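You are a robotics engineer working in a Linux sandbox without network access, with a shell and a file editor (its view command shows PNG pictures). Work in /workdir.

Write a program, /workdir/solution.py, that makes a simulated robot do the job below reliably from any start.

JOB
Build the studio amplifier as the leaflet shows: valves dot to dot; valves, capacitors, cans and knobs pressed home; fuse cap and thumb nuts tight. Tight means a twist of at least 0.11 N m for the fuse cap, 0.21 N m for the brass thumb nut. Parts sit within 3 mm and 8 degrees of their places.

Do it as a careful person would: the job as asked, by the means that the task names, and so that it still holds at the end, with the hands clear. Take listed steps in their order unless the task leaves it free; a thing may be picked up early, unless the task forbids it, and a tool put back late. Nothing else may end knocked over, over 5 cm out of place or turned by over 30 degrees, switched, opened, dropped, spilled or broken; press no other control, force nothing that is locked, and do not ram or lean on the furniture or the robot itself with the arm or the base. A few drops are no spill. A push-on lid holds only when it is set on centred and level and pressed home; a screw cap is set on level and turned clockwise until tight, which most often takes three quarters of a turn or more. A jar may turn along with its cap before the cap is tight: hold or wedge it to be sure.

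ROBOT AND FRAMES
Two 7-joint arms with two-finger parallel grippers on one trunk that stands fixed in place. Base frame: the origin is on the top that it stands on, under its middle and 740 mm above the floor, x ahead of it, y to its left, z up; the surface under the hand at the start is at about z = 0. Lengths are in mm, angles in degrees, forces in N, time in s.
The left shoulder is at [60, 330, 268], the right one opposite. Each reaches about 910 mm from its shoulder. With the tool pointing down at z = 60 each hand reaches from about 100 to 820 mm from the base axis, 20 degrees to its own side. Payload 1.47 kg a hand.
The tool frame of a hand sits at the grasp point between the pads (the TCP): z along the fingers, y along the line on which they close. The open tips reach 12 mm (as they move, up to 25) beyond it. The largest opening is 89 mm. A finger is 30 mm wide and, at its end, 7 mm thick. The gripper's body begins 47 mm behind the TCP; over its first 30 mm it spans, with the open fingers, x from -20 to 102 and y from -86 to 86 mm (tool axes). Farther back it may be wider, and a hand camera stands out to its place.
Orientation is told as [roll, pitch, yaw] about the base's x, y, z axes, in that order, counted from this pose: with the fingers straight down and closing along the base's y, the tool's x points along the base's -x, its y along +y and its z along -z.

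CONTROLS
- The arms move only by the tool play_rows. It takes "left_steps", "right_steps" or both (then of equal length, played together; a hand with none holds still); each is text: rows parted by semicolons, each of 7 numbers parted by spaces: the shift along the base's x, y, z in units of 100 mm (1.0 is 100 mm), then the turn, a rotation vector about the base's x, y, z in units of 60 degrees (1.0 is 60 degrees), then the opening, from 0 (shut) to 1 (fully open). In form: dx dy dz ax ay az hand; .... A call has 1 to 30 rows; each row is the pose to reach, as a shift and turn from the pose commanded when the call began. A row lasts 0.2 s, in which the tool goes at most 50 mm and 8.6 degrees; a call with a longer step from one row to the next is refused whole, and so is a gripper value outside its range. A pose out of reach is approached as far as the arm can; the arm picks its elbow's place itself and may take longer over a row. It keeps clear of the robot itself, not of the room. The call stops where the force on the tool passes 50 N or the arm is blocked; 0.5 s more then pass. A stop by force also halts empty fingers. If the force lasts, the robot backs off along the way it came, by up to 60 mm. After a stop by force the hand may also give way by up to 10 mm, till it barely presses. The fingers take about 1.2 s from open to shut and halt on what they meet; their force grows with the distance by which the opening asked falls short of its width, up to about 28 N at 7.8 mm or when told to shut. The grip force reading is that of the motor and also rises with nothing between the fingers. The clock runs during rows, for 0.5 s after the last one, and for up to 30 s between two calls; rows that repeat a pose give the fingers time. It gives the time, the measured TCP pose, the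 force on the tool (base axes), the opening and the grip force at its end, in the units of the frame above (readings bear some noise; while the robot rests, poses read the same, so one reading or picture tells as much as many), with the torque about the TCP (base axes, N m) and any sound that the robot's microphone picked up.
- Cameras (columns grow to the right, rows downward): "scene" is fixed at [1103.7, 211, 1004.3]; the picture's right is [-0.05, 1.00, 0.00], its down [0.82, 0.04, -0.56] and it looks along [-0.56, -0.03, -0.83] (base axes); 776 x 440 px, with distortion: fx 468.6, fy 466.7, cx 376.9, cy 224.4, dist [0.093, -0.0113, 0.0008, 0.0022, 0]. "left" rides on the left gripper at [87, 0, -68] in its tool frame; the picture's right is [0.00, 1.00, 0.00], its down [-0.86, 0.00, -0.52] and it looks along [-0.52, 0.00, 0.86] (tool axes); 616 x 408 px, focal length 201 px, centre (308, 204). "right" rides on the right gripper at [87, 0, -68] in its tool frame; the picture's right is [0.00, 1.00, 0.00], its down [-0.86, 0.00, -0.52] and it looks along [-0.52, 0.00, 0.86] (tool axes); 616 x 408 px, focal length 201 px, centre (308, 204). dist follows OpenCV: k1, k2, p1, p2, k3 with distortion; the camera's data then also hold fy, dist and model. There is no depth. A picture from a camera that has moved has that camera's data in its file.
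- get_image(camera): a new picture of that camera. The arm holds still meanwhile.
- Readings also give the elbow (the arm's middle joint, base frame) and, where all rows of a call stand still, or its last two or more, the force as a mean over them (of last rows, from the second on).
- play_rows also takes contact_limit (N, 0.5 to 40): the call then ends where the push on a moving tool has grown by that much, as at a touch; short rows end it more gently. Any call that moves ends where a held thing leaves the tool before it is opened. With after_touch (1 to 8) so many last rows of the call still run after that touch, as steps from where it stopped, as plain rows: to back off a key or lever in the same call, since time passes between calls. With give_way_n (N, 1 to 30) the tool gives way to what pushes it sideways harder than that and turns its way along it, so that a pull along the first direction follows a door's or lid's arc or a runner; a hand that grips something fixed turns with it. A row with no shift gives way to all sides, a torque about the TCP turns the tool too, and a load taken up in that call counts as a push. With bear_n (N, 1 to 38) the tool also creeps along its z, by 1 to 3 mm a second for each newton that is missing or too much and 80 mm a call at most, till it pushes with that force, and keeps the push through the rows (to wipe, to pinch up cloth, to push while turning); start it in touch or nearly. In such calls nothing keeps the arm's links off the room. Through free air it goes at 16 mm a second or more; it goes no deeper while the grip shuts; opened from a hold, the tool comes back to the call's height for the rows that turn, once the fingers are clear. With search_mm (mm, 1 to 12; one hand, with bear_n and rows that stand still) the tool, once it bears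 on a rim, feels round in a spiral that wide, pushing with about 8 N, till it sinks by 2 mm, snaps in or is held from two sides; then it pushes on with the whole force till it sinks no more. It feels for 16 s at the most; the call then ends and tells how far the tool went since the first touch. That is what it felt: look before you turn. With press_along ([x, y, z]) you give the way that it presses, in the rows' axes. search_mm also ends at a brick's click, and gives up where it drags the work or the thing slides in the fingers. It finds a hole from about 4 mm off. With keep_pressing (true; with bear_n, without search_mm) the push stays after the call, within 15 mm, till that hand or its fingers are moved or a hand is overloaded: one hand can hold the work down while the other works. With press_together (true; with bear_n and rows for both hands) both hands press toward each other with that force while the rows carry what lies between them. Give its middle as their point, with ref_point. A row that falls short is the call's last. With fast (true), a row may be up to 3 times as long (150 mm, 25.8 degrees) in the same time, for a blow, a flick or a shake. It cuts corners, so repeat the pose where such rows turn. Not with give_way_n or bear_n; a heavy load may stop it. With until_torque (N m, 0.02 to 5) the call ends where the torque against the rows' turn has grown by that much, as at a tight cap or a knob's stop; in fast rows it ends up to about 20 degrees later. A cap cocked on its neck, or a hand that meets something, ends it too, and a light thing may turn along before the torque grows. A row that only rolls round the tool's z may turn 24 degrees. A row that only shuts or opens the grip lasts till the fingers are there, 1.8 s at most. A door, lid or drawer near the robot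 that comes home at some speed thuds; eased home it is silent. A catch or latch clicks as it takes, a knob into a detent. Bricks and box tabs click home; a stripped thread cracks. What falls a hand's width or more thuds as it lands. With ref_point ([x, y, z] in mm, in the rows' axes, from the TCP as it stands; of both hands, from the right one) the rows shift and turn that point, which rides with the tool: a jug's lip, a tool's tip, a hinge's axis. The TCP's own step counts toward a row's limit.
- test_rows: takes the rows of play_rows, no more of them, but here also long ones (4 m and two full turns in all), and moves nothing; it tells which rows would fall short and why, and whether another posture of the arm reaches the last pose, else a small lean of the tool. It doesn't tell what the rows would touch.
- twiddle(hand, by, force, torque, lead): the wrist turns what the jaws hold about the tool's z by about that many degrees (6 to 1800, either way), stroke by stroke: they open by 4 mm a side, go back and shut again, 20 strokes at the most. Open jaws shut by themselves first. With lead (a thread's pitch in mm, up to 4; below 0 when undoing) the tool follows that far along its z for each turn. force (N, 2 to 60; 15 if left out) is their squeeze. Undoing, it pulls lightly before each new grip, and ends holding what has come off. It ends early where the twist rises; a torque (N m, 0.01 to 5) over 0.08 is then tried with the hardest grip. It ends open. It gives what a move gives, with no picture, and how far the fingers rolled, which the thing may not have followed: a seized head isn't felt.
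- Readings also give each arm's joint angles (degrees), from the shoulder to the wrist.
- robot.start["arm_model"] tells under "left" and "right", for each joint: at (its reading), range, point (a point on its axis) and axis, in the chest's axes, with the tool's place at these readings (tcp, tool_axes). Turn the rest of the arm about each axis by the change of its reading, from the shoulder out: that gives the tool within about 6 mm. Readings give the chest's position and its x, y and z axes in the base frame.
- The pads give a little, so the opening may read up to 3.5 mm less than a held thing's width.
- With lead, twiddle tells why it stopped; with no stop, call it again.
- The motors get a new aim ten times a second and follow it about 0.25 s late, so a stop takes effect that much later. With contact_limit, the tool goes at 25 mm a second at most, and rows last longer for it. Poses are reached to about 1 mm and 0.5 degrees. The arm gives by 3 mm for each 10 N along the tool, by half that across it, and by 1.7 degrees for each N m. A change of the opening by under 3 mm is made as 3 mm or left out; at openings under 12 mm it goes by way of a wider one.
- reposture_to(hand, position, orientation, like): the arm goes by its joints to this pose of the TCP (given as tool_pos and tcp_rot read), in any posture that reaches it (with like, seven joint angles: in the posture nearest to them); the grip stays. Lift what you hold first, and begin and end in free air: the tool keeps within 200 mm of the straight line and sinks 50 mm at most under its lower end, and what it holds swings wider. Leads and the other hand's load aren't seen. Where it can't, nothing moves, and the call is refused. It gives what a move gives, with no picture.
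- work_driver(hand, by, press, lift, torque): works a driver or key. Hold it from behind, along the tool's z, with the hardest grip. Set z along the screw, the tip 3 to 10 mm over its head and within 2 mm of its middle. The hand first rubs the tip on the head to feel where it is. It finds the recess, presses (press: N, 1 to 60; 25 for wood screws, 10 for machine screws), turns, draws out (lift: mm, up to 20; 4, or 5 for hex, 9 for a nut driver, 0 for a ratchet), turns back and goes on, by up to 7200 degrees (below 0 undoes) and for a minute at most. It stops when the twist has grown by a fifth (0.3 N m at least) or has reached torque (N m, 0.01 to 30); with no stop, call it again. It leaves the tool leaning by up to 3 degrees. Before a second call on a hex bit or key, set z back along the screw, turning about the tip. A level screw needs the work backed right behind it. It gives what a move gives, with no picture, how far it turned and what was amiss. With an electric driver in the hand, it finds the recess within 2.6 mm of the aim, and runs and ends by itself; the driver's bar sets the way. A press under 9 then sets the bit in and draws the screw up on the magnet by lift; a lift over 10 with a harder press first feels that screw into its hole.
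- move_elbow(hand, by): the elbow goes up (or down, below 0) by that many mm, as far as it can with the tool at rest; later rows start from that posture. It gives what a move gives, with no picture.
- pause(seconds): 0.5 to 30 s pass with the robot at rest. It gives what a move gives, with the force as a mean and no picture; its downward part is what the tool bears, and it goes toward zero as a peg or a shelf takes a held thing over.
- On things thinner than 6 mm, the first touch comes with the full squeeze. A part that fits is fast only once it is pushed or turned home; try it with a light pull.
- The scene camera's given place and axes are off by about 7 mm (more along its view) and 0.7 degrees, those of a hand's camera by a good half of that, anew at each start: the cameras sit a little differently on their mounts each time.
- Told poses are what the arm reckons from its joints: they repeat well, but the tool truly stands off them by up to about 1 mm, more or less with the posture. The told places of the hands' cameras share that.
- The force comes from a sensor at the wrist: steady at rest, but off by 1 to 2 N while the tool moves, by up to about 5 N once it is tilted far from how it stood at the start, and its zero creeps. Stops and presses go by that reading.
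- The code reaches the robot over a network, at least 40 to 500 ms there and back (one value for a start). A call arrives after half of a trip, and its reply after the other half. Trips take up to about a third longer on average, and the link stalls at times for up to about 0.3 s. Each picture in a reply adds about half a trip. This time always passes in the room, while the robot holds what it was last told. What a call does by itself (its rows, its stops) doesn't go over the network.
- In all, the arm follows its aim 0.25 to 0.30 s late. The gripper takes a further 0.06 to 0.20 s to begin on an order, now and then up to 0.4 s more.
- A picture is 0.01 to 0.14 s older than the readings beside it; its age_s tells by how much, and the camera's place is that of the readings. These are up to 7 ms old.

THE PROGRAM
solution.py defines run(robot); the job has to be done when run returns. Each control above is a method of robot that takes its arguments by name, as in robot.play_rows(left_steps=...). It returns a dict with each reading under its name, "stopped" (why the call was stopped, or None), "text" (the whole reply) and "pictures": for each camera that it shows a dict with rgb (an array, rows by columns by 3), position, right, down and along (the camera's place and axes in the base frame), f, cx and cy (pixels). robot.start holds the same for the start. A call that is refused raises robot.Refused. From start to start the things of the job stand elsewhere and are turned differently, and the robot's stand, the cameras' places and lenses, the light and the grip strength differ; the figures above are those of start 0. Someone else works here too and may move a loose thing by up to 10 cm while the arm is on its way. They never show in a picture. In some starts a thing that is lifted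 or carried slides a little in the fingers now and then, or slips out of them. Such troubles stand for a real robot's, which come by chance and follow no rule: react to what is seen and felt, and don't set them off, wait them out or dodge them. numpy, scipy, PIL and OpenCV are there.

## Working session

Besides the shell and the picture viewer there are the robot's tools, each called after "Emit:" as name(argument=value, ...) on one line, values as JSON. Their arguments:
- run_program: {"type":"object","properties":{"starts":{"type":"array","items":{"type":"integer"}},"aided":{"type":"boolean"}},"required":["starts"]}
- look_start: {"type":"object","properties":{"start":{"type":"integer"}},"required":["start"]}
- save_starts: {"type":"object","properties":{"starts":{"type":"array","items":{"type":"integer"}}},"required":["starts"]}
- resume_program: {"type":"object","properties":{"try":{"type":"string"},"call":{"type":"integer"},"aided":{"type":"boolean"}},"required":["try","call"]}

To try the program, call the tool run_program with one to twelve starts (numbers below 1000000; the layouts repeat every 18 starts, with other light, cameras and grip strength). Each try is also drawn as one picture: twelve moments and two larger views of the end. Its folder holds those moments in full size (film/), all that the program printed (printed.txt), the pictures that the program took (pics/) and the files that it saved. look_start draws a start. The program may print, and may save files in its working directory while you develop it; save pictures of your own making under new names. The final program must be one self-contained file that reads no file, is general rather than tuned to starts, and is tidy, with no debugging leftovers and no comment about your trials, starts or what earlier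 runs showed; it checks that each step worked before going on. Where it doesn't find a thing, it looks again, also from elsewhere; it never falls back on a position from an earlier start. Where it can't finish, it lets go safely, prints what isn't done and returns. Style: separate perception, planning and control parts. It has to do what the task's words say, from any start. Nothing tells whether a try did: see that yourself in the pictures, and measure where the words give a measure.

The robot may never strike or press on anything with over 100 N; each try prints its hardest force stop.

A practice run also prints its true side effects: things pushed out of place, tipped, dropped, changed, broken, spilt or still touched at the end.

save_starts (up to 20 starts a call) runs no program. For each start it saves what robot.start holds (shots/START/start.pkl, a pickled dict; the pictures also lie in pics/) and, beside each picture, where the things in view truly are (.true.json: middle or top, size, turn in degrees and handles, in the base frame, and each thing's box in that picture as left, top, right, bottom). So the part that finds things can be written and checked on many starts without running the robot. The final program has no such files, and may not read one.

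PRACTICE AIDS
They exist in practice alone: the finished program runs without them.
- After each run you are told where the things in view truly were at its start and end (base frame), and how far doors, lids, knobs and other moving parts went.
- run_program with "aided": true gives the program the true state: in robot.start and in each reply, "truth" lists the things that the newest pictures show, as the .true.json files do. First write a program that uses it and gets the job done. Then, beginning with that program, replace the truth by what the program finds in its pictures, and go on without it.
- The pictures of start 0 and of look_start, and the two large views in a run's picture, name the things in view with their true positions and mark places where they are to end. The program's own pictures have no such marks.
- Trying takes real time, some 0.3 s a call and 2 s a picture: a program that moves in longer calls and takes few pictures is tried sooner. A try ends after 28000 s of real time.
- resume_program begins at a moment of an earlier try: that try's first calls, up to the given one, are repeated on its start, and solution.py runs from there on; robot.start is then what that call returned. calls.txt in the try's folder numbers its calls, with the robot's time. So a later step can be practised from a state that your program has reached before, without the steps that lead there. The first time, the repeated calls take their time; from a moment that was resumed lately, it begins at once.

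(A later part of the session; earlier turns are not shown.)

```bash
cd /workdir; ls; wc -l src/*; cat devhook.py; cat exp.py; cat mk.sh
```

```text
amp.py
ba.py
cam.py
det.py
detall.sh
devhook.py
devlib.py
dv.py
exp.py
fix004.pkl
geo.py
lay.py
lg.sh
mk.sh
mock.py
mont.py
o1.txt
o2.txt
pics
plan18.py
prof.py
runs
shots
solution.py
src
src_009
st.py
st2.py
st3.py
start0
t.py
tab.py
tr.py
v
   198 src/10_geometry.py
    38 src/20_robot_shape.py
   107 src/30_kit.py
   158 src/35_parts.py
   268 src/40_views.py
   201 src/50_finding.py
    63 src/55_bench.py
   190 src/60_planning.py
   236 src/65_grasps.py
   251 src/70_control.py
   158 src/75_scout.py
   280 src/80_fitter.py
    44 src/90_job.py
  2192 total


# ---- development only
import pickle, time, builtins, traceback, os, re
np.set_printoptions(precision=1, suppress=True, linewidth=200)
LOG = open("log.txt", "w", buffering=1)
T0 = time.process_time()
START = int(re.findall(r"start(\d+)", os.getcwd())[-1]) if re.findall(r"start(\d+)", os.getcwd()) else -1
def log(*a): builtins.print(*a, file=LOG)
def print(*a): builtins.print(*a); log("!!", *a)
def desc(T): return np.r_[T[:3, 3], bearing(T[:3, 0]), angle_between(T[:3, 2], Z)]
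TAG = ["start"]; COUNT = [0]; TRUTH = [None]; CALLS = [0]; LAST = [None]; WORLD = {}
NAMES = {CAPACITOR: "can capacitor", KNOB: "fluted knob", FUSE: "cartridge fuse"}
_call, _view = Hand.call, Hand.view
def call(self, control, **kw):
    rep = _call(self, control, **kw); CALLS[0] += 1
    if control == "get_image":
        TRUTH[0] = rep.get("truth"); return rep
    s = self.side; opts = {k: v for k, v in kw.items() if not k.endswith("_steps") and k not in ("hand", "position", "orientation", "like", "press_along")}
    n = kw.get(s + "_steps", "").count(";") + 1
    P = self.pose
    extra = [x.split("; the commanded")[0].replace("the force on the tool changed by as much as was asked", "CONTACT").replace(" (left hand)", "").replace(" (right hand)", "") for x in rep["text"].split("\n") if not x.startswith(("left_", "right_", "time_s", "chest")) and "joints allow" not in x and "stops so far" not in x]
    o = ",".join(f"{k[:5]}={v}" if v is not True else k for k, v in opts.items())
    log(f"  #{CALLS[0]} t{rep['time_s']:.0f} {s[0]} {control[:4]}{n} {o} p{P[:3,3]} h{heading_of(P):.1f} l{angle_between(P[:3,2],-Z):.1f} F{self.value('contact_force')} T{np.round(self.value('wrist_torque'),2).tolist()} w{self.opening:.1f}" + (f" foot{self.foot_height:.1f}" if self.load else "") + (f" q{self.joints.round().astype(int)}" if kw.get('fast') or control[:4]=='repo' else '') + (f" {extra}" if extra else ""))
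    return rep
def view(self, picture=None):
    picture = picture or self.call("get_image", camera=self.side)["pictures"][self.side]
    v = _view(self, picture); COUNT[0] += 1
    p = dict(picture); p.update(tool=(self.pose[:3, 3], self.pose[:3, :3]), width=self.opening, truth=TRUTH[0], side=self.side, error=self.mount.error.copy(), white=self.mount.white.copy())
    b = WORLD.get("bench"); pack = lambda q: (q.kind.name, q.pose.copy())
    p.update(load=self.load and pack(self.held), loose=[pack(q) for q in b.loose], fitted=[pack(q) for q in b.fitted], fixtures=[(f.top, len(f.holes), f.pose.copy()) for f in b.fixtures], held=[pack(h.held) for h in WORLD["arms"].hands.values() if h.load])
    name = f"p{COUNT[0]:03d}_{self.side[0]}_{TAG[0]}.pkl"; pickle.dump(p, open(name, "wb")); v.name = name; log("  pic", name, f"call{CALLS[0]}")
    return v
Hand.call, Hand.view = call, view
def true_of(part):
    c = [t for t in TRUTH[0] or [] if t["name"] == NAMES.get(part.kind, part.kind.name)]
    return min(c, key=lambda t: norm(np.array(t["centre"]) - part.middle)) if c else None
def err(part):
    t = true_of(part)
    if not t: return f"at{desc(part.pose)}"
    return f"e{part.middle - t['centre']} yaw{wrap(bearing(part.pose[:3, 0]) - t['yaw']):.1f} tilt{angle_between(part.axis, Z):.1f}/{t['tilt']}"
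def wrap_method(cls, name, before=None, after=None):
    old = getattr(cls, name)
    def new(self, *a, **k):
        if before: before(self, *a, **k)
        r = old(self, *a, **k)
        if after: after(self, r, *a, **k)
        return r
    setattr(cls, name, new)
def tag(t): TAG[0] = t.replace(" ", "")
def spy(name):
    old = globals()[name]
    def new(*a, **k):
        r = old(*a, **k); WORLD[name] = r; return r
    globals()[name] = new
for n_ in ("fit_part", "fit_held", "fit_fixture", "read_mark"): spy(n_)
def mk():
    r = WORLD.pop("read_mark", "-"); return f"mark {r if r is None or isinstance(r, str) else round(float(r), 1)}"
def fixerr(f):
    t = [t for t in TRUTH[0] or [] if "chassis" in t["name"]]
    return f"e{f.pose[:2, 3] - t[0]['centre'][:2]} yaw{bearing(f.pose[:3, 0]) - t[0]['yaw']:.2f}" if t and f.top > 30 else f"at{desc(f.pose)}"
wrap_method(Scout, "__init__", after=lambda s, r, arms, bench: WORLD.update(bench=bench, arms=arms))
wrap_method(Scout, "survey", lambda s, *a: tag("survey"), lambda s, r, *a: [log("FOUND", q.kind.name, f"{q.score:.2f}", q.middle, q.axis if not q.upright else "") for q in s.bench.loose] + [log("FIXTURES", [desc(f.pose) for f in s.bench.fixtures], "missing", [k.name for k in s.bench.missing])])
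wrap_method(Scout, "locate_chassis", after=lambda s, r, h, *a, **k: log("CHASSIS", h.side, len(r), f"{WORLD['fit_fixture'].support:.2f}", fixerr(s.bench.chassis), h.mount.error[:3, 3], rotation_vector(h.mount.error[:3, :3])))
wrap_method(Scout, "take_stock", lambda s, *a: (tag("stock"), log("STOCK", a, [k.name for k in s.bench.missing])))
wrap_method(Scout, "examine", lambda s, q: tag("examine" + q.kind.name), lambda s, r, q: log("EXAMINE", q.kind.name, r, f"{WORLD['fit_part'].score:.2f}", err(q), mk()))
wrap_method(Scout, "confirm", after=lambda s, r, q, v: log("CONFIRM", q.kind.name, r, f"{WORLD['fit_part'].score:.2f}", err(q), mk()))
wrap_method(Scout, "check_load", after=lambda s, r, h, v: log("LOAD", h.load.kind.name, r, f"{WORLD['fit_held'].score:.2f}", err(h.held), mk(), "in tool", h.load.pose[:3, 3], h.load.axis * 57))
wrap_method(Scout, "line_up", lambda s, h, f, d: tag(("high" if d > 3 else "hover") + h.load.kind.name), lambda s, r, h, f, d: log("LINEUP", r, f"{WORLD['fit_fixture'].support:.2f} n{WORLD['fit_fixture'].count}", fixerr(f)))
wrap_method(Scout, "read_pins", lambda s, h: tag("pins"), lambda s, r, h: log("PINS", mk(), err(h.held)))
wrap_method(Fitter, "fit", lambda s, k, at: log(f"STEP {k.name} {at} cpu{time.process_time() - T0:.0f}"))
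wrap_method(Fitter, "choose", after=lambda s, r, k, so: (tag("over" + k.name), log("GRASP", k.name, r[1].side, f"spin{heading_of(r[1].grip):.0f} pitch{angle_between(r[1].grip[:3, 2], -Z):.0f} cost{r[1].cost:.1f} open{r[1].opening:.0f}", "socket" if r[1].place is so else r[1].place.at)))
wrap_method(Fitter, "recover", lambda s: log("RECOVER"))
_run = run
def run(robot):
    pickle.dump(robot.start, open("start.pkl", "wb"))
    if "SUBSETS" in globals(): STEPS[:] = [STEPS[i] for i in SUBSETS(START)]
    try: _run(robot)
    except Exception: log(traceback.format_exc()); raise
def SUBSETS(s): return [[0,1,2,3,4,14,15,16],[5,6,7,8,9,10],[11,12,13,14,15,16]][{36:0,38:0,40:0,52:0,37:1,39:1,45:1,46:1,47:2,48:2,49:2,50:2}.get(s,0)]
#!/bin/bash
cat /workdir/src/[0-9]*.py > /workdir/amp.py
```

```bash
cd /workdir; cat src/10_geometry.py src/20_robot_shape.py src/30_kit.py
```

```text
"""Builds the studio amplifier of the leaflet with two arms.

The file has five parts: geometry, the kit's dimensions, perception, planning and control, followed by the job itself.
Lengths are in mm and angles in degrees; a pose is a 4 x 4 matrix in the base frame unless something else is said.
"""
from contextlib import suppress
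from dataclasses import dataclass, field, replace
from functools import cached_property, lru_cache
from itertools import product

import cv2
import numpy as np
from scipy import ndimage
from scipy.spatial.transform import Rotation

# ======================================================================================================================
# Geometry
# ======================================================================================================================

X, Y, Z = np.eye(3)
FINGERS_DOWN = np.diag([-1.0, 1.0, -1.0])


def norm(v):
    return np.linalg.norm(v, axis=-1)


def unit(v):
    v = np.asarray(v, float)
    return v / np.maximum(norm(v), 1e-9)[..., None]


def wrap(angle):
    return (angle + 180) % 360 - 180


def ramp(value, none, full):
    return np.clip((value - none) / (full - none), 0, 1)


def turn(axis, angle):
    """Rotation matrix about an axis."""
    return Rotation.from_rotvec(unit(axis) * angle, degrees=True).as_matrix()


def rotation_vector(matrix):
    return Rotation.from_matrix(matrix).as_rotvec(degrees=True)


def angle_between(a, b):
    return np.degrees(np.arccos(np.clip(np.sum(unit(a) * unit(b), axis=-1), -1, 1)))


def bearing(v):
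    """Direction of a vector seen from above."""
    return np.degrees(np.arctan2(v[1], v[0]))


def spokes(angles):
    """Level unit vectors at these bearings."""
    a = np.radians(angles)
    return np.stack([np.cos(a), np.sin(a), np.zeros_like(a)], axis=-1)


def pose_of(position=(0, 0, 0), axes=np.eye(3)):
    pose = np.eye(4)
    pose[:3, :3], pose[:3, 3] = axes, position
    return pose


def place(pose, points):
    """Points of a body's own frame in the frame that its pose is given in."""
    return np.asarray(points, float) @ pose[:3, :3].T + pose[:3, 3]


def unplace(pose, points):
    return (np.asarray(points, float) - pose[:3, 3]) @ pose[:3, :3]


def inverse(pose):
    return pose_of(-pose[:3, 3] @ pose[:3, :3], pose[:3, :3].T)


def shifted(pose, shift):
    return pose_of(pose[:3, 3] + shift, pose[:3, :3])


def swung(pose, rotation, centre):
    """The pose turned about a point."""
    return pose_of(rotation @ (pose[:3, 3] - centre) + centre, rotation @ pose[:3, :3])


def spun(pose, angle):
    """The pose turned about its own z."""
    return pose @ pose_of(axes=turn(Z, angle))


def pose_gap(a, b):
    """How far apart two poses are, counting a degree as a mm."""
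    return max(norm(a[:3, 3] - b[:3, 3]), norm(rotation_vector(a[:3, :3] @ b[:3, :3].T)))


def least_turn(a, b):
    """The smallest rotation that takes direction a to direction b."""
    axis = np.cross(a, b)
    if norm(axis) < 1e-9:
        axis = np.cross(a, X if abs(a[0]) < 0.9 else Y)
    return turn(axis, angle_between(a, b))


def tool_axes(heading, lean=0.0):
    """A tool that points down with its camera behind the fingers; leaning swings the fingers forward."""
    return turn(Z, heading) @ turn(Y, -lean) @ FINGERS_DOWN


def heading_of(tool):
    return bearing(tool[:3, 1]) - 90


@dataclass(eq=False)
class Solid:
    """An upright prism of its own frame with rounded sides: a box, or a cylinder if rounded all the way."""
    pose: np.ndarray
    half: np.ndarray
    rounding: float = 0.0

    @staticmethod
    def box(low, high):
        low, high = np.array(low, float), np.array(high, float)
        return Solid(pose_of((low + high) / 2), (high - low) / 2)

    @staticmethod
    def cylinder(x, y, bottom, top, radius):
        return Solid(pose_of((x, y, (bottom + top) / 2)), np.array([radius, radius, (top - bottom) / 2]), radius)

    @staticmethod
    def rod(start, end, radius):
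        pose = pose_of(start, least_turn(Z, end - start))
        return Solid.cylinder(0, 0, -radius, norm(end - start) + radius, radius).placed(pose)

    def placed(self, pose):
        return Solid(pose @ self.pose, self.half, self.rounding)

    def distance(self, points):
        """Signed distance from the surface, below zero inside."""
        q = np.abs(unplace(self.pose, points))
        a, b = q[..., 0] - (self.half[0] - self.rounding), q[..., 1] - (self.half[1] - self.rounding)
        side = np.hypot(np.maximum(a, 0), np.maximum(b, 0)) + np.minimum(np.maximum(a, b), 0) - self.rounding
        end = q[..., 2] - self.half[2]
        return np.hypot(np.maximum(side, 0), np.maximum(end, 0)) + np.minimum(np.maximum(side, end), 0)

    def entry(self, eye, points):
        """At what share of the way from the eye to each point the solid begins; infinite if the line misses it."""
        origin = unplace(self.pose, eye)
        ray = unplace(self.pose, points) - origin
        ray = np.where(np.abs(ray) < 1e-9, 1e-9, ray)
        a, b = (-self.half - origin) / ray, (self.half - origin) / ray
        enter, leave = np.minimum(a, b).max(axis=-1), np.maximum(a, b).min(axis=-1)
        if self.rounding:
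            square = ray[..., 0] ** 2 + ray[..., 1] ** 2
            middle = -(ray[..., :2] @ origin[:2]) / square
            reach = np.sqrt(np.maximum(middle ** 2 - (origin[:2] @ origin[:2] - self.rounding ** 2) / square, 0))
            enter, leave = np.maximum(enter, middle - reach), np.minimum(leave, middle + reach)
        return np.where((enter < leave) & (leave > 0), enter, np.inf)

    def skin(self, spacing):
        """Points all over the surface of the enclosing box."""
        ticks = [np.linspace(-h, h, int(np.ceil(2 * h / spacing)) + 1) for h in self.half]
        grid = np.stack(np.meshgrid(*ticks), axis=-1).reshape(-1, 3)
        grid = grid[np.isclose(np.abs(grid), self.half).any(axis=1)]
        if self.rounding:
            grid[:, :2] *= np.minimum(1, self.rounding / np.maximum(norm(grid[:, :2]), 1e-9))[:, None]
        return place(self.pose, grid)


def clearance(solids, points, horizon=40.0):
    """Distance of each point from the nearest solid, as far as the horizon."""
    flat = points.reshape(-1, 3)
    least = np.full(len(flat), float(horizon))
    low, high = flat.min(axis=0, initial=np.inf), flat.max(axis=0, initial=-np.inf)
    for solid in solids:
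        extent = np.abs(solid.pose[:3, :3]) @ solid.half + horizon
        if (solid.pose[:3, 3] + extent < low).any() or (solid.pose[:3, 3] - extent > high).any():
            continue
        near = np.flatnonzero(np.abs(flat[:, 2] - solid.pose[2, 3]) < extent[2])
        near = near[(np.abs(flat[near, :2] - solid.pose[:2, 3]) < extent[:2]).all(axis=1)]
        least[near] = np.minimum(least[near], solid.distance(flat[near]))
    return least.reshape(points.shape[:-1])


def free_range(solids, eye, points):
    """How far the eye sees toward each point before a solid begins."""
    share = np.full(points.shape[:-1], np.inf)
    for solid in solids:
        share = np.minimum(share, solid.entry(eye, points))
    return share * norm(points - eye)


# ======================================================================================================================
# Dimensions: the robot
# ======================================================================================================================

FULL_OPENING = 88.8
CAMERA_IN_TOOL = np.array([87.3, 0.0, -68.0])
CAMERA_TILT = 31.1                                   # between the fingers and the hand camera's line of sight
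SHOULDERS = {"left": np.array([60.0, 330.0, 268.0]), "right": np.array([60.0, -330.0, 268.0])}

MAST = [Solid.cylinder(-8, 0, 0, 100, 50),           # between the arms: foot, bracket and tube
        Solid.box((-140, -30, 85), (70, 31, 138)),
        Solid.cylinder(0, 0, 0, 700, 30).placed(pose_of((-10, 0, 130), turn(Y, -17)))]
COLUMNS = [Solid.cylinder(x, y, 0, 330, 68) for x, y, _ in SHOULDERS.values()]
BENCH = Solid.box((-1500, -1500, -100), (1500, 1500, 0))


def fingertip(opening):
    """How far the fingers reach beyond the TCP at an opening."""
    return 55 * np.sqrt(1 - ((opening - 18) / 110) ** 2) - 30


def finger_solids(opening):
    """The two fingers with their links, in the tool's frame."""
    tip, pad = fingertip(opening), opening / 2
    steps = [(15, 0, 7, tip - 12, tip), (15, 0, 12, tip - 37, tip - 12), (15, 3, 22, tip - 50, tip - 37),
             (19, 8, 41, -77, tip - 50)]
    return [Solid.box((-x, min(s * (pad + a), s * (pad + b)), low), (x, max(s * (pad + a), s * (pad + b)), high))
            for x, a, b, low, high in steps for s in (-1, 1)]


HAND_SOLIDS = [Solid.box((-20, -50, -77), (20, 50, -47)),        # palm
               Solid.box((-33, -54, -150), (33, 54, -72)),       # housing
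               Solid.box((-62, -21, -135), (-33, 21, -82)),      # the box on its front
               Solid.box((66, -26, -100), (104, 26, -47)),       # camera
               Solid.box((33, -15, -150), (95, 15, -90)),        # the camera's stalk
               Solid.cylinder(0, 0, -280, -150, 52)]             # wrist


# ======================================================================================================================
# Dimensions: the kit
# ======================================================================================================================

@dataclass
class Edges:
    """Points on a body's edges, each with the edge's direction, the normals of the two faces that meet there, and
    the side on which the picture is brighter (zero where that is not known)."""
    points: np.ndarray
    tangents: np.ndarray
    faces: np.ndarray
    brighter: np.ndarray

    @staticmethod
    def join(pieces):
        return Edges(*(np.concatenate([getattr(piece, name) for piece in pieces]) for name in Edges.__annotations__))

    @staticmethod
    def circle(centre, radius, brighter=0, faces=((0, 1), (0, 1)), spacing=3.0):
        """A level circle; brighter is +1 for outside, and each face is given as its (outward, upward) normal."""
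        count = max(8, int(2 * np.pi * radius / spacing))
        out = spokes(np.arange(count) * 360 / count)
        normals = np.stack([a * out + b * Z for a, b in faces], axis=1)
        return Edges(np.array(centre) + radius * out, np.cross(Z, out), normals, brighter * out)

    @staticmethod
    def rectangle(half_length, half_width, height, brighter=0, faces=((0, 1), (0, 1)), spacing=6.0):
        pieces = []
        for out, distance, half in zip(spokes([0, 90, 180, 270]), [half_length, half_width] * 2,
                                       [half_width, half_length] * 2):
            along = np.cross(Z, out)
            points = distance * out + height * Z + np.arange(spacing / 2 - half, half, spacing)[:, None] * along
            each = np.ones((len(points), 1))
            normals = np.stack([each * (a * out + b * Z) for a, b in faces], axis=1)
            pieces.append(Edges(points, each * along, normals, each * brighter * out))
        return Edges.join(pieces)

    def where(self, chosen):
        return Edges(self.points[chosen], self.tangents[chosen], self.faces[chosen], self.brighter[chosen])

    def facing(self, eye):
        """The edges that a convex body shows to an eye given in its own frame."""
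        return self.where(np.einsum("nfk,nk->nf", self.faces, unit(eye - self.points)).max(axis=1) > 0.12)


# The chassis' frame stands on the bench under its middle, with x toward the fuse holder and y toward the back.
PLATE = 50.0
CAPACITOR_SOCKETS = [(-22, 68), (34, 68)]
DRIVER_SOCKETS = [(-135, -68), (-70, -68)]
OUTPUT_SOCKETS = [(0, 0), (62, 0)]
RECTIFIER_SOCKET = (-62, 0)
SHAFTS = [(-8, -68), (40, -68), (88, -68)]
FUSE_HOLDER = (140, -68)
POSTS = [(100, 0), (-100, 0)]
OPEN_RINGS = [*CAPACITOR_SOCKETS, *OUTPUT_SOCKETS, RECTIFIER_SOCKET]
RING_RADII = (16.8, 22.3)

CHASSIS_SHAPES = [Solid.box((-170, -105, 0), (170, 105, PLATE)),
                  Solid.box((-156, 40, PLATE), (-75, 100, 122)), Solid.box((84, 41, PLATE), (156, 99, 116)),
                  Solid.cylinder(*FUSE_HOLDER, PLATE, 77, 8.5),
                  *(Solid.cylinder(*at, PLATE, 59, 18.5) for at in DRIVER_SOCKETS),
                  *(Solid.cylinder(*at, PLATE, 66, 3) for at in SHAFTS),
                  *(Solid.cylinder(*at, PLATE, 166, 6) for at in POSTS),
                  *(Solid.cylinder(*at, 166, 183, 3) for at in POSTS)]


def printed_edges():
    """What is printed on the chassis' plate: its border, the rings round the sockets and the dots before them."""
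    pieces = [Edges.rectangle(167.7, 102.6, PLATE, -1)]
    pieces += [Edges.circle((*at, PLATE), RING_RADII[0], -1) for at in OPEN_RINGS]
    pieces += [Edges.circle((*at, PLATE), RING_RADII[1], +1) for at in OPEN_RINGS + DRIVER_SOCKETS]
    for x, y in [*OUTPUT_SOCKETS, RECTIFIER_SOCKET, *DRIVER_SOCKETS]:
        pieces.append(Edges.circle((x, y - 25, PLATE), 3.9, -1))
    return Edges.join(pieces)


@dataclass(eq=False)
class Fixture:
    """The chassis or a tray. Its first shape is the box on whose top parts may rest."""
    shapes: list
    edges: Edges
    holes: list = ()
    pose: np.ndarray = None

    @property
    def solids(self):
        return [shape.placed(self.pose) for shape in self.shapes]

    @property
    def top(self):
        return 2 * self.shapes[0].half[2]

    def at(self, pose):
        return replace(self, pose=pose)


def tray(half_length, half_width, holes=()):
    rim = Edges.rectangle(half_length, half_width, TRAY_TOP, faces=((0, 1), (1, 0)))
    return Fixture([Solid.box((-half_length, -half_width, 0), (half_length, half_width, TRAY_TOP))],
                   Edges.join([rim, *(Edges.circle((x, y, TRAY_TOP), 9, +1, spacing=2) for x, y in holes)]), holes)


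TRAY_TOP = 20.0
CHASSIS = Fixture(CHASSIS_SHAPES, printed_edges())
VALVE_TRAY = tray(105, 140, [(-75, -100), (0, -100), (75, -100), (-40, 0), (50, 0), (-60, 100), (30, 100)])
SMALL_TRAY = tray(120, 150)
```

```bash
cd /workdir; cat src/35_parts.py src/40_views.py
```

```text
class Curve:
    """A smooth surface of revolution, given by (radius, height) pairs from the bottom up."""

    def __init__(self, *profile, brighter=+1):
        profile, self.brighter = np.array(profile, float), brighter
        run = np.r_[0, np.cumsum(norm(np.diff(profile, axis=0)))]
        at = np.linspace(0, run[-1], int(run[-1] / 2.5) + 2)
        rings = np.stack([np.interp(at, run, column) for column in profile.T], axis=1)
        slope = unit(np.gradient(rings, axis=0))[:, None, :, None]
        out = spokes(np.arange(0, 360, 10))
        self.points = rings[:, None, :1] * out + rings[:, None, 1:] * Z
        self.normals = slope[:, :, 1] * out - slope[:, :, 0] * Z

    def contour(self, eye):
        """Where the surface turns away from an eye."""
        table = np.dstack([np.sum(self.normals * (eye - self.points), axis=-1), self.points, self.normals])
        found = []
        for a, b in ((table[:-1], table[1:]), (table, np.roll(table, 1, axis=1))):
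            crossing = a[..., 0] * b[..., 0] < 0
            a, b = a[crossing], b[crossing]
            found.append(a + (b - a) * (a[:, :1] / (a[:, :1] - b[:, :1])))
        points, normals = np.split(np.concatenate(found)[:, 1:], 2, axis=1)
        return Edges(points, unit(np.cross(normals, points - eye)), np.stack([normals] * 2, axis=1),
                     self.brighter * normals)


def dome(radius, height, top):
    return [(radius * np.cos(a), height + (top - height) * np.sin(a)) for a in np.linspace(0, 1.45, 8)]


def top_rim(radius, height):
    return Edges.circle((0, 0, height), radius, faces=((0, 1), (1, 0)), spacing=2.5)


def bottom_rim(radius, height, brighter=+1):
    return Edges.circle((0, 0, height), radius, brighter, faces=((0, -1), (1, 0)), spacing=2.5)


def disc(radius, height, brighter=0, x=0):
    return Edges.circle((x, 0, height), radius, brighter, spacing=2.0)


@dataclass
class Mark:
    """What tells which way round a part is: points that show lighter than some others beside them."""
    light: np.ndarray
    dark: np.ndarray
    normal: np.ndarray
    least_contrast: float
    band: tuple              # the heights between which the part's outline lies near the mark

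    @property
    def face(self):
        return ("foot", "side", "top")[int(self.normal[2]) + 1]


def dot(radius):
    """The white dot on a valve's base."""
    def patch(*sizes):
        flat = np.concatenate([size * spokes(np.arange(0, 360, 30)) for size in sizes])
        return radius * spokes(np.degrees(flat[:, 0] / radius) - 90) + (29.6 + flat[:, 1:2]) * Z

    return Mark(patch(1.2, 2.8), patch(6, 7), -Y, 0.12, (14, 42))


def beside(points, shift):
    return np.vstack([points + shift, points - shift])


POINTER_LINE = np.array([(0, y, 18.45) for y in np.arange(3.5, 8.1, 0.75)])
POINTER = Mark(beside(POINTER_LINE, 1.8 * X), POINTER_LINE, Z, 0.03, (17, 19))
PIN_LINES = beside(np.arange(0, 10)[:, None] * Z, 6 * X)
PINS = Mark(PIN_LINES, np.vstack([beside(PIN_LINES, 3 * X), beside(PIN_LINES, 3 * Y)]), -Z, 0.08, (12, 30))


@dataclass(eq=False)
class Kind:
    """A sort of part. Its frame has its origin at its foot, z along its axis and a valve's dot toward -y."""
    name: str
    solids: list
    curves: list
    rims: list
    cues: list               # (point, colour): what pictures show there; the first one is searched for
    shows: float             # the least share of its outline that a close picture of it shows
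    sunk: float = 0.0        # how deep it stands in a tray's hole
    mark: Mark = None

    @cached_property
    def height(self):
        return max(solid.pose[2, 3] + solid.half[2] for solid in self.solids)

    @cached_property
    def radius(self):
        return max(solid.half[1] for solid in self.solids)

    @property
    def width(self):
        return 2 * self.radius

    def marked_on(self, *faces):
        return self.mark is not None and self.mark.face in faces

    @cached_property
    def surround(self):
        """Points beside the first cue that lie clear of the part."""
        reach = np.max([solid.half for solid in self.solids], axis=0) + 7
        return self.cues[0][0] + reach * spokes([0, 90, 180, 270])

    def outline(self, eye):
        return Edges.join([rim.facing(eye) for rim in self.rims] + [curve.contour(eye) for curve in self.curves])


def stack(*steps):
    """Cylinders on one another, each as (radius, top), from the foot up."""
    return [Solid.cylinder(0, 0, bottom, top, radius)
            for bottom, (radius, top) in zip([0] + [top for _, top in steps], steps)]


def on_axis(*cues):
    return [(height * Z, colour) for height, colour in cues]


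KNOB = Kind("knob", stack((13, 18)), [Curve((12.5, 0), (12.5, 15))], [bottom_rim(12.6, 0.6), disc(9.2, 17.9, -1)],
            on_axis((5, "dim"), (18, "brass")), 0.38, mark=POINTER)
FUSE = Kind("fuse", stack((5, 38)), [Curve((4.8, 0), (4.8, 37), brighter=0)], [top_rim(4.8, 37.6), bottom_rim(4.8, 0.5, 0)],
            on_axis((35, "detail"), (26, "detail"), (17, "detail")), 0.24, sunk=15)
CAP = Kind("fuse cap", stack((12.7, 26)), [Curve((12.4, 0), (12.4, 25))], [top_rim(12.4, 25.6), bottom_rim(12.4, 0.5)],
           on_axis((13, "red"), (3, "red"), (23, "red")), 0.36)
CAPACITOR = Kind("capacitor", stack((9, 13), (16.5, 85)), [Curve((15.7, 18), (15.7, 84))],
                 [top_rim(15.9, 84), disc(13.2, 85), bottom_rim(16.2, 14.3)],
                 on_axis((48, "blue"), (30, "blue"), (66, "blue"), (13, "dark")), 0.36, sunk=13, mark=PINS)
DRIVER = Kind("driver valve", stack((9, 14), (14.5, 38), (13.5, 80)),
              [Curve((14.1, 15), (14.1, 38)), Curve((13.4, 38), *dome(13.5, 68, 80.4))],
              [bottom_rim(14.2, 15), top_rim(14.4, 38.3)],
              on_axis((26, "dark"), (48, "dim"), (58, "dim"), (72, "detail")), 0.25, sunk=14, mark=dot(14.0))
CAN = Kind("shield can", stack((21.8, 74)), [Curve((20.7, 0), (20.7, 74), brighter=0)],
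           [top_rim(20.9, 74), disc(7.7, 74, +1), bottom_rim(20.8, 0.6, 0)],
           [(74 * Z, "dark"), *((74 * Z + 15 * out, "metal") for out in spokes([0, 90, 180, 270]))], 0.31)
OUTPUT = Kind("output valve", stack((9, 14), (16.5, 45), (22.5, 98), (15, 117)),
              [Curve((16.4, 15), (16.4, 39)),
               Curve((15, 39), (16.8, 50), (20.8, 66), (22.6, 79), (20.9, 88), (15.6, 98), *dome(14.3, 104, 118))],
              [bottom_rim(16.4, 15), top_rim(16.3, 39.4)],
              on_axis((26, "brown"), (58, "dim"), (76, "dim"), (108, "detail")), 0.23, sunk=14, mark=dot(16.5))
RECTIFIER = Kind("rectifier valve", stack((9, 14), (16.5, 39), (18, 107)),
                 [Curve((16.4, 15), (16.4, 39)), Curve((15.2, 39), (18.1, 47), *dome(18, 91, 108))],
                 [bottom_rim(16.4, 15), top_rim(16.2, 39.5)],
                 on_axis((26, "red"), (58, "dim"), (74, "dim"), (98, "detail")), 0.23, sunk=14, mark=dot(16.5))
GUARD = Kind("valve guard", [Solid.box((-116, -28, 0), (116, 28, 21))], [],
             [Edges.rectangle(116, 28, 21, faces=((0, 1), (1, 0)), spacing=4),
              *(disc(3.6, 21, x=x) for x, _ in POSTS)],
             [(np.array([x, y, 18.0]), "dim") for x in (0, -110, 110) for y in (0, -20, 20)], 0.48)
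NUT = Kind("thumb nut", stack((14.3, 16)), [Curve((14, 7), (14, 15), brighter=0)],
           [top_rim(13.8, 15.5), bottom_rim(13.9, 7, 0), disc(3, 15.9, +1)],
           [(13 * Z, "brass"), *((16 * Z + 9 * out, "brass") for out in spokes([0, 90, 180, 270]))], 0.22)

STOCK = {VALVE_TRAY: [CAPACITOR, DRIVER, OUTPUT] * 2 + [RECTIFIER],
         SMALL_TRAY: [KNOB] * 3 + [FUSE, CAP, GUARD] + [CAN, NUT] * 2}

# ======================================================================================================================
# Perception: pictures and outlines
# ======================================================================================================================

COLOURS = ["blue", "red", "brown", "dark", "dim", "brass", "metal", "wood", "detail"]


@dataclass
class Mount:
    """What has been learned about a camera: how it sits off its told place, and how it shows the white plate."""
    error: np.ndarray = field(default_factory=pose_of)
    white: np.ndarray = field(default_factory=lambda: np.ones(3))


class View:
    """A picture with the camera that took it and whatever of the hand stands in its way."""

    def __init__(self, picture, mount, blind=()):
        self.rgb, self.focal = picture["rgb"], picture["f"]
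        self.centre = np.array([picture["cx"], picture["cy"]]) - 0.5
        if "dist" in picture:
            given = np.array([[self.focal, 0, self.centre[0]], [0, picture["fy"], self.centre[1]], [0, 0, 1]])
            wanted = np.array([[self.focal, 0, self.centre[0]], [0, self.focal, self.centre[1]], [0, 0, 1]])
            self.rgb = cv2.undistort(self.rgb, given, np.array(picture["dist"], float), None, wanted)
        axes = Rotation.from_matrix(np.array([picture["right"], picture["down"], picture["along"]]).T).as_matrix()
        self.told, self.mount, self.blind = pose_of(picture["position"], axes), mount, list(blind)

    @property
    def pose(self):
        return self.told @ self.mount.error

    @property
    def eye(self):
        return self.pose[:3, 3]

    def project(self, points):
        """Pixels of the points; those behind the camera land outside the picture."""
        local = unplace(self.pose, points)
        return np.where(local[..., 2:] > 10, local[..., :2] / np.maximum(local[..., 2:], 10) * self.focal + self.centre, -99)

    def contains(self, pixels, border=2):
        height, width = self.rgb.shape[:2]
        return ((pixels >= border) & (pixels < np.array([width, height]) - 1 - border)).all(axis=-1)

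    def sees(self, points, solids=()):
        unhidden = free_range([*self.blind, *solids], self.eye, points) > norm(points - self.eye) - 1.5
        return self.contains(self.project(points)) & unhidden

    def depths(self, solids, coarse):
        """The depth at which the solids begin, for a coarser picture."""
        height, width = self.rgb.shape[:2]
        pixels = np.stack(np.meshgrid(np.arange(0, width + coarse, coarse), np.arange(0, height + coarse, coarse)), axis=-1)
        rays = np.dstack([(pixels - self.centre) / self.focal, np.ones(pixels.shape[:2])])
        depths = free_range([*self.blind, *solids], self.eye, place(self.pose, rays)) / norm(rays)
        return np.minimum(depths, 5000).astype(np.float32)

    def read(self, image, pixels):
        """An image of the picture's size, read between its pixels."""
        flat = np.asarray(pixels, np.float32).reshape(-1, 2)
        rows = np.resize(flat, (len(flat) // 1024 + 1, 1024, 2))
        values = cv2.remap(image, rows, None, cv2.INTER_LINEAR, borderMode=cv2.BORDER_REPLICATE)
        return values.reshape(-1, *image.shape[2:])[:len(flat)].reshape(pixels.shape[:-1] + image.shape[2:])

    def at(self, image, points):
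        return self.read(image, self.project(points))

    @cached_property
    def tones(self):
        """Brightness and two colour differences, scaled so that a step looks alike in light and in shade."""
        r, g, b = np.moveaxis(np.log(cv2.GaussianBlur(self.rgb.astype(np.float32), (0, 0), 0.6) + 40), -1, 0)
        return np.dstack([(r + g + b) / 3, 0.7 * (r - g), 0.45 * (r + g - 2 * b)])

    @cached_property
    def colours(self):
        """For each kind of surface, how much (0 to 1) every pixel looks like it."""
        r, g, b = np.moveaxis(cv2.GaussianBlur((self.rgb / self.mount.white).astype(np.float32), (0, 0), 0.7) + 0.02, -1, 0)
        light, redness, blueness = np.maximum(r, np.maximum(g, b)), np.log(r / g), np.log(b / g)
        contrast = norm(self.tones - cv2.medianBlur(self.tones, 5)) + norm(self.tones - cv2.blur(self.tones, (9, 9)))
        maps = {"blue": ramp(blueness - redness, 0.25, 0.5),
                "red": ramp(redness, 0.45, 0.7) * ramp(blueness, -0.45, -0.25),
                "brown": ramp(redness, 0.22, 0.38) * ramp(blueness, -0.15, -0.3) * ramp(light, 0.6, 0.45),
                "dark": ramp(light, 0.45, 0.16) * ramp(abs(redness), 0.55, 0.35),
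                "dim": ramp(light, 0.6, 0.38),
                "brass": np.maximum(ramp(blueness, -0.45, -0.65) * ramp(light, 0.28, 0.4), ramp(g, 1.05, 1.15)),
                "metal": ramp(blueness, -0.2, -0.1) * ramp(light, 0.35, 0.5),
                "wood": ramp(redness, 0.06, 0.13) * ramp(abs(blueness + 0.33), 0.25, 0.17) * ramp(light, 0.42, 0.55),
                "detail": ramp(cv2.blur(contrast, (3, 3)), 0.03, 0.1)}
        return (255 * np.dstack([maps[name] for name in COLOURS])).astype(np.uint8)


class EdgeProbe:
    """Short scans across a body's expected edges in several views, and how they move when the body or camera does."""
    STEP = 0.5

    def __init__(self, edges_for, pose, views, solids, reach):
        self.offsets = np.arange(-reach, reach + 0.01, self.STEP)
        scans = [self.scan(edges_for(unplace(pose, view.eye)), pose, view, solids) for view in views]
        self.strength, self.body, self.camera = (np.concatenate(column) for column in zip(*scans))
        self.view_index = np.concatenate([np.full(len(scan[0]), i) for i, scan in enumerate(scans)])

    def scan(self, edges, pose, view, solids):
        points = place(pose, edges.points)
        seen = np.flatnonzero(view.sees(points, solids))
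        seen = seen[np.unique(view.project(points[seen]) // 2 @ (1, 1000), return_index=True)[1]]
        points, camera = points[seen], view.pose
        across = unit(np.cross(edges.tangents[seen] @ pose[:3, :3].T, points - view.eye))
        polarity = np.sign(np.sum(across * (edges.brighter[seen] @ pose[:3, :3].T), axis=1))
        local, local_across = unplace(camera, points), across @ camera[:3, :3]
        gain = (view.focal / local[:, 2] / norm(local_across[:, :2]))[:, None]
        steps = np.r_[self.offsets[:2] - 2 * self.STEP, self.offsets, self.offsets[-2:] + 2 * self.STEP]
        normal = unit(local_across[:, None, :2])
        pixels = view.project(points)[:, None] + steps[:, None] * normal
        one, other = (view.read(view.tones, pixels + side * normal[..., ::-1] * (1, -1)) for side in (-0.8, 0.8))
        rise = (one[:, 4:] + other[:, 4:] - one[:, :-4] - other[:, :-4]) / 2
        strength = np.maximum(norm(rise) - 0.8 * norm(one - other)[:, 2:-2], 0)
        strength *= ramp(rise[..., 0] * polarity[:, None], -0.03, 0)
        return (strength, gain * np.hstack([across, np.cross(points - pose[:3, 3], across)]),
                -gain * np.hstack([local_across, np.cross(local, local_across)]))

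    @cached_property
    def peaks(self):
        """Offsets and weights (0 to 1) of the edges that each scan crosses."""
        before, here, after = self.strength[:, :-2], self.strength[:, 1:-1], self.strength[:, 2:]
        is_peak = (here > before) & (here >= after)
        shift = 0.5 * (before - after) / np.minimum(before - 2 * here + after, -1e-6)
        weight = is_peak * here ** 2 / (here ** 2 + 0.09 ** 2)
        order = np.argsort(-weight, axis=1)[:, :5]
        offsets = self.offsets[1:-1] + self.STEP * np.clip(shift, -1, 1)
        return np.take_along_axis(offsets, order, 1), np.take_along_axis(weight, order, 1)

    def match(self, moved, width):
        """Where each scan finds its edge near the expected offset, and how well (0 to 1)."""
        offsets, weight = self.peaks
        weight = weight * np.exp(-0.5 * ((offsets - moved[:, None]) / width) ** 2)
        return np.sum(weight * offsets, axis=1) / (weight.sum(axis=1) + 1e-9), weight.max(axis=1)

    def search(self, motion):
        """The step whose motion brings most scans onto an edge, found by narrowing rounds of trials."""
        offsets, weight = self.peaks
        table = (weight[:, None] * np.exp(-0.5 * ((offsets[:, None] - self.offsets[:, None]) / 1.2) ** 2)).max(axis=2)
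        chance, size = np.random.default_rng(0), motion.shape[1]
        best = np.zeros((1, size))
        for spread, count in ((1.2, 100 * size), (0.45, 8 * size), (0.2, 8 * size)):
            trials = np.vstack([best, (best + spread * chance.normal(size=(count, *best.shape))).reshape(-1, size)])
            column = np.rint((trials @ motion.T - self.offsets[0]) / self.STEP).astype(int)
            hits = table[np.arange(len(table)), np.clip(column, 0, table.shape[1] - 1)]
            best = trials[np.argsort(0.004 * np.sum(trials ** 2, axis=1) - hits.mean(axis=1))[:6]]
        return best[0]


def freedom(shifts=(), turns=(), pivot=(0, 0, 0)):
    """The ways in which a fit may move a body, each as large as the doubt about it: shifts (mm), and turns (degrees)
    about a pivot that is given from the body's origin."""
    turns = [np.r_[np.cross(pivot, v), v] for v in np.radians(turns)]
    return np.array([np.r_[v, 0, 0, 0] for v in shifts] + turns).reshape(-1, 6).T


def nudged(pose, twist):
    return pose_of(pose[:3, 3] + twist[:3], Rotation.from_rotvec(twist[3:]).as_matrix() @ pose[:3, :3])


@dataclass
class Fit:
    pose: np.ndarray
    support: float           # the share of the expected edges that the pictures show
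    count: int               # how many points on them could be seen


def fit_outline(edges_for, pose, views, solids, body_freedom, reaches=(8, 4, 3), mount_freedom=freedom()):
    """Moves a body (and, if allowed, the mount of the views' camera) until its edges lie on those of the pictures."""
    split = body_freedom.shape[1]
    total = np.zeros(split + mount_freedom.shape[1])
    quality = np.zeros(0)
    for reach in reaches:
        probe = EdgeProbe(edges_for, pose, views, solids, reach)
        motion = np.hstack([probe.body @ body_freedom, probe.camera @ mount_freedom])
        if len(motion) < 8:
            return Fit(pose, 0.0, len(motion))
        step = probe.search(motion) if reach > 4 else np.zeros_like(total)
        for width in np.geomspace(min(reach / 3, 1.6), 0.7, 8):
            found, quality = probe.match(motion @ step, width)
            weighted = motion.T * quality / (2 * width ** 2)
            step = np.linalg.solve(weighted @ motion + np.eye(len(step)), weighted @ found - total)
        total += step
        pose = nudged(pose, body_freedom @ step[:split])
        if len(step) > split:
            views[0].mount.error = views[0].mount.error @ nudged(pose_of(), mount_freedom @ step[split:])
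    return Fit(pose, float(quality.mean()), len(quality))


# ======================================================================================================================
# Perception: the chassis and the trays
# ======================================================================================================================

def spot_chassis(views):
    """A rough pose of the chassis from the pattern of its rings, or None."""
    cell, (x0, x1, y0, y1) = 2.5, (-100, 1000, -650, 750)
    plane = np.stack(np.meshgrid(np.arange(x0, x1, cell), np.arange(y0, y1, cell), [PLATE], indexing="ij"), -1)[:, :, 0]
    radius = np.hypot(*np.mgrid[-11:12, -11:12]) * cell
    ring = cv2.GaussianBlur(1 - ((radius > RING_RADII[0]) & (radius < RING_RADII[1])).astype(np.float32), (0, 0), 0.8)
    best_score, best_pose = 0.33, None
    for view in views:
        pixels = view.project(plane)
        flat = view.read(view.rgb.min(axis=2).astype(np.float32), pixels)
        flat[:, ::2] += 4                               # keeps blank regions from matching anything
        likeness = np.pad(cv2.matchTemplate(flat, ring, cv2.TM_CCOEFF_NORMED), 11) * view.contains(pixels)
        likeness = ndimage.maximum_filter(np.maximum(likeness, 0), 3)
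        peaks = np.argwhere((likeness > 0.3) & (likeness == ndimage.maximum_filter(likeness, 9)))
        peaks = peaks[np.argsort(-likeness[tuple(peaks.T)])[:400]]
        rings = np.array([(x, y, 0) for x, y in OPEN_RINGS + DRIVER_SOCKETS], float)
        for yaw, anchor in product(range(0, 360, 2), rings[2:5]):
            cells = peaks[:, None] + np.rint(((rings - anchor) @ turn(Z, yaw).T)[:, :2] / cell).astype(int)
            scores = likeness[tuple(np.moveaxis(np.clip(cells, 0, np.array(likeness.shape) - 1), -1, 0))].mean(axis=1)
            if len(scores) and scores.max() > best_score:
                middle = plane[tuple(peaks[scores.argmax()])] * (1, 1, 0) - turn(Z, yaw) @ anchor
                best_score, best_pose = scores.max(), pose_of(middle, turn(Z, yaw))
    return best_pose


def fit_fixture(fixture, views, solids, doubt, calibrate=False):
    """Fits a fixture by its edges; with views from all round, also the mount of their camera."""
    body = freedom([doubt * X, doubt * Y], [doubt / 3 * Z])
    mount = freedom(3 * np.eye(3), 0.5 * np.eye(3)) if calibrate else freedom()
    reaches = (14, 8, 4, 3) if doubt > 5 else (6, 3)
    return fit_outline(fixture.edges.facing, fixture.pose, views, [*solids, *fixture.solids], body, reaches, mount)


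def white_of(chassis, views):
    """The colour that a camera gives to white, judged by the cream of the bare plate."""
    spots = place(chassis.pose, [(x, y, PLATE) for x in range(-40, 130, 10) for y in (-38, 34)])
    colours = np.concatenate([view.at(view.rgb, spots[view.sees(spots, chassis.solids)]) for view in views])
    return np.median(colours, axis=0) / (1.05, 1.0, 0.9)


def spot_trays(views, solids):
    """For each of the two wooden trays that shows, its likeliest pose and the likeliest one crosswise to that."""
    cell = 5.0
    plane = np.stack(np.meshgrid(np.arange(-100, 1100, cell), np.arange(-650, 800, cell), [TRAY_TOP], indexing="ij"), -1)[:, :, 0]
    votes, seen = np.zeros(plane.shape[:2]), np.full(plane.shape[:2], 1e-12)
    for view in views:
        weight = view.sees(plane, solids) / norm(plane - view.eye) ** 2
        wood, grey = np.moveaxis(view.at(view.colours, plane)[..., [COLOURS.index("wood"), COLOURS.index("metal")]] / 255, -1, 0)
        votes, seen = votes + weight * (wood - grey), seen + weight
    wood = np.clip(2 * votes / seen, -1, 1).astype(np.float32)
    around = np.stack([*np.mgrid[-45:46, -45:46] * cell, np.zeros((91, 91))], axis=-1)
    found = []
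    for fixture, yaw in product((VALVE_TRAY, SMALL_TRAY), range(0, 180, 3)):
        beyond = (np.abs(around @ turn(Z, yaw)) - fixture.shapes[0].half)[..., :2].max(axis=-1)
        inner, outer = (beyond < 0) & (beyond > -20), (beyond > 0) & (beyond < 20)
        pattern = inner / inner.sum() + 0.5 * (beyond < 0) / (beyond < 0).sum() - 1.5 * outer / outer.sum()
        scores = cv2.filter2D(wood, -1, pattern.astype(np.float32), borderType=cv2.BORDER_CONSTANT) / 3
        best = np.unravel_index(scores.argmax(), scores.shape)
        found.append((scores[best], fixture, pose_of(plane[best] * (1, 1, 0), turn(Z, yaw))))
    guesses = {}
    for score, fixture, pose in sorted(found, key=lambda entry: -entry[0]):
        near = [other for other, poses in guesses.items() if norm(poses[0][:3, 3] - pose[:3, 3]) < 200]
        if score > 0.3 and not near and fixture not in guesses:
            guesses[fixture] = [pose]
        elif near == [fixture] and all(abs(pose[:3, 0] @ other[:3, 0]) < 0.5 for other in guesses[fixture]):
            guesses[fixture].append(pose)
    return guesses


def fit_tray(fixture, guesses, views, solids):
    """The tray where its rim and holes show best, starting from each guess and from half a turn further."""
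    fits = [fit_fixture(fixture.at(spun(pose, yaw)), views, solids, 8) for pose in guesses for yaw in (0, 180)]
    return fixture.at(max(fits, key=lambda fit: fit.support).pose)
```

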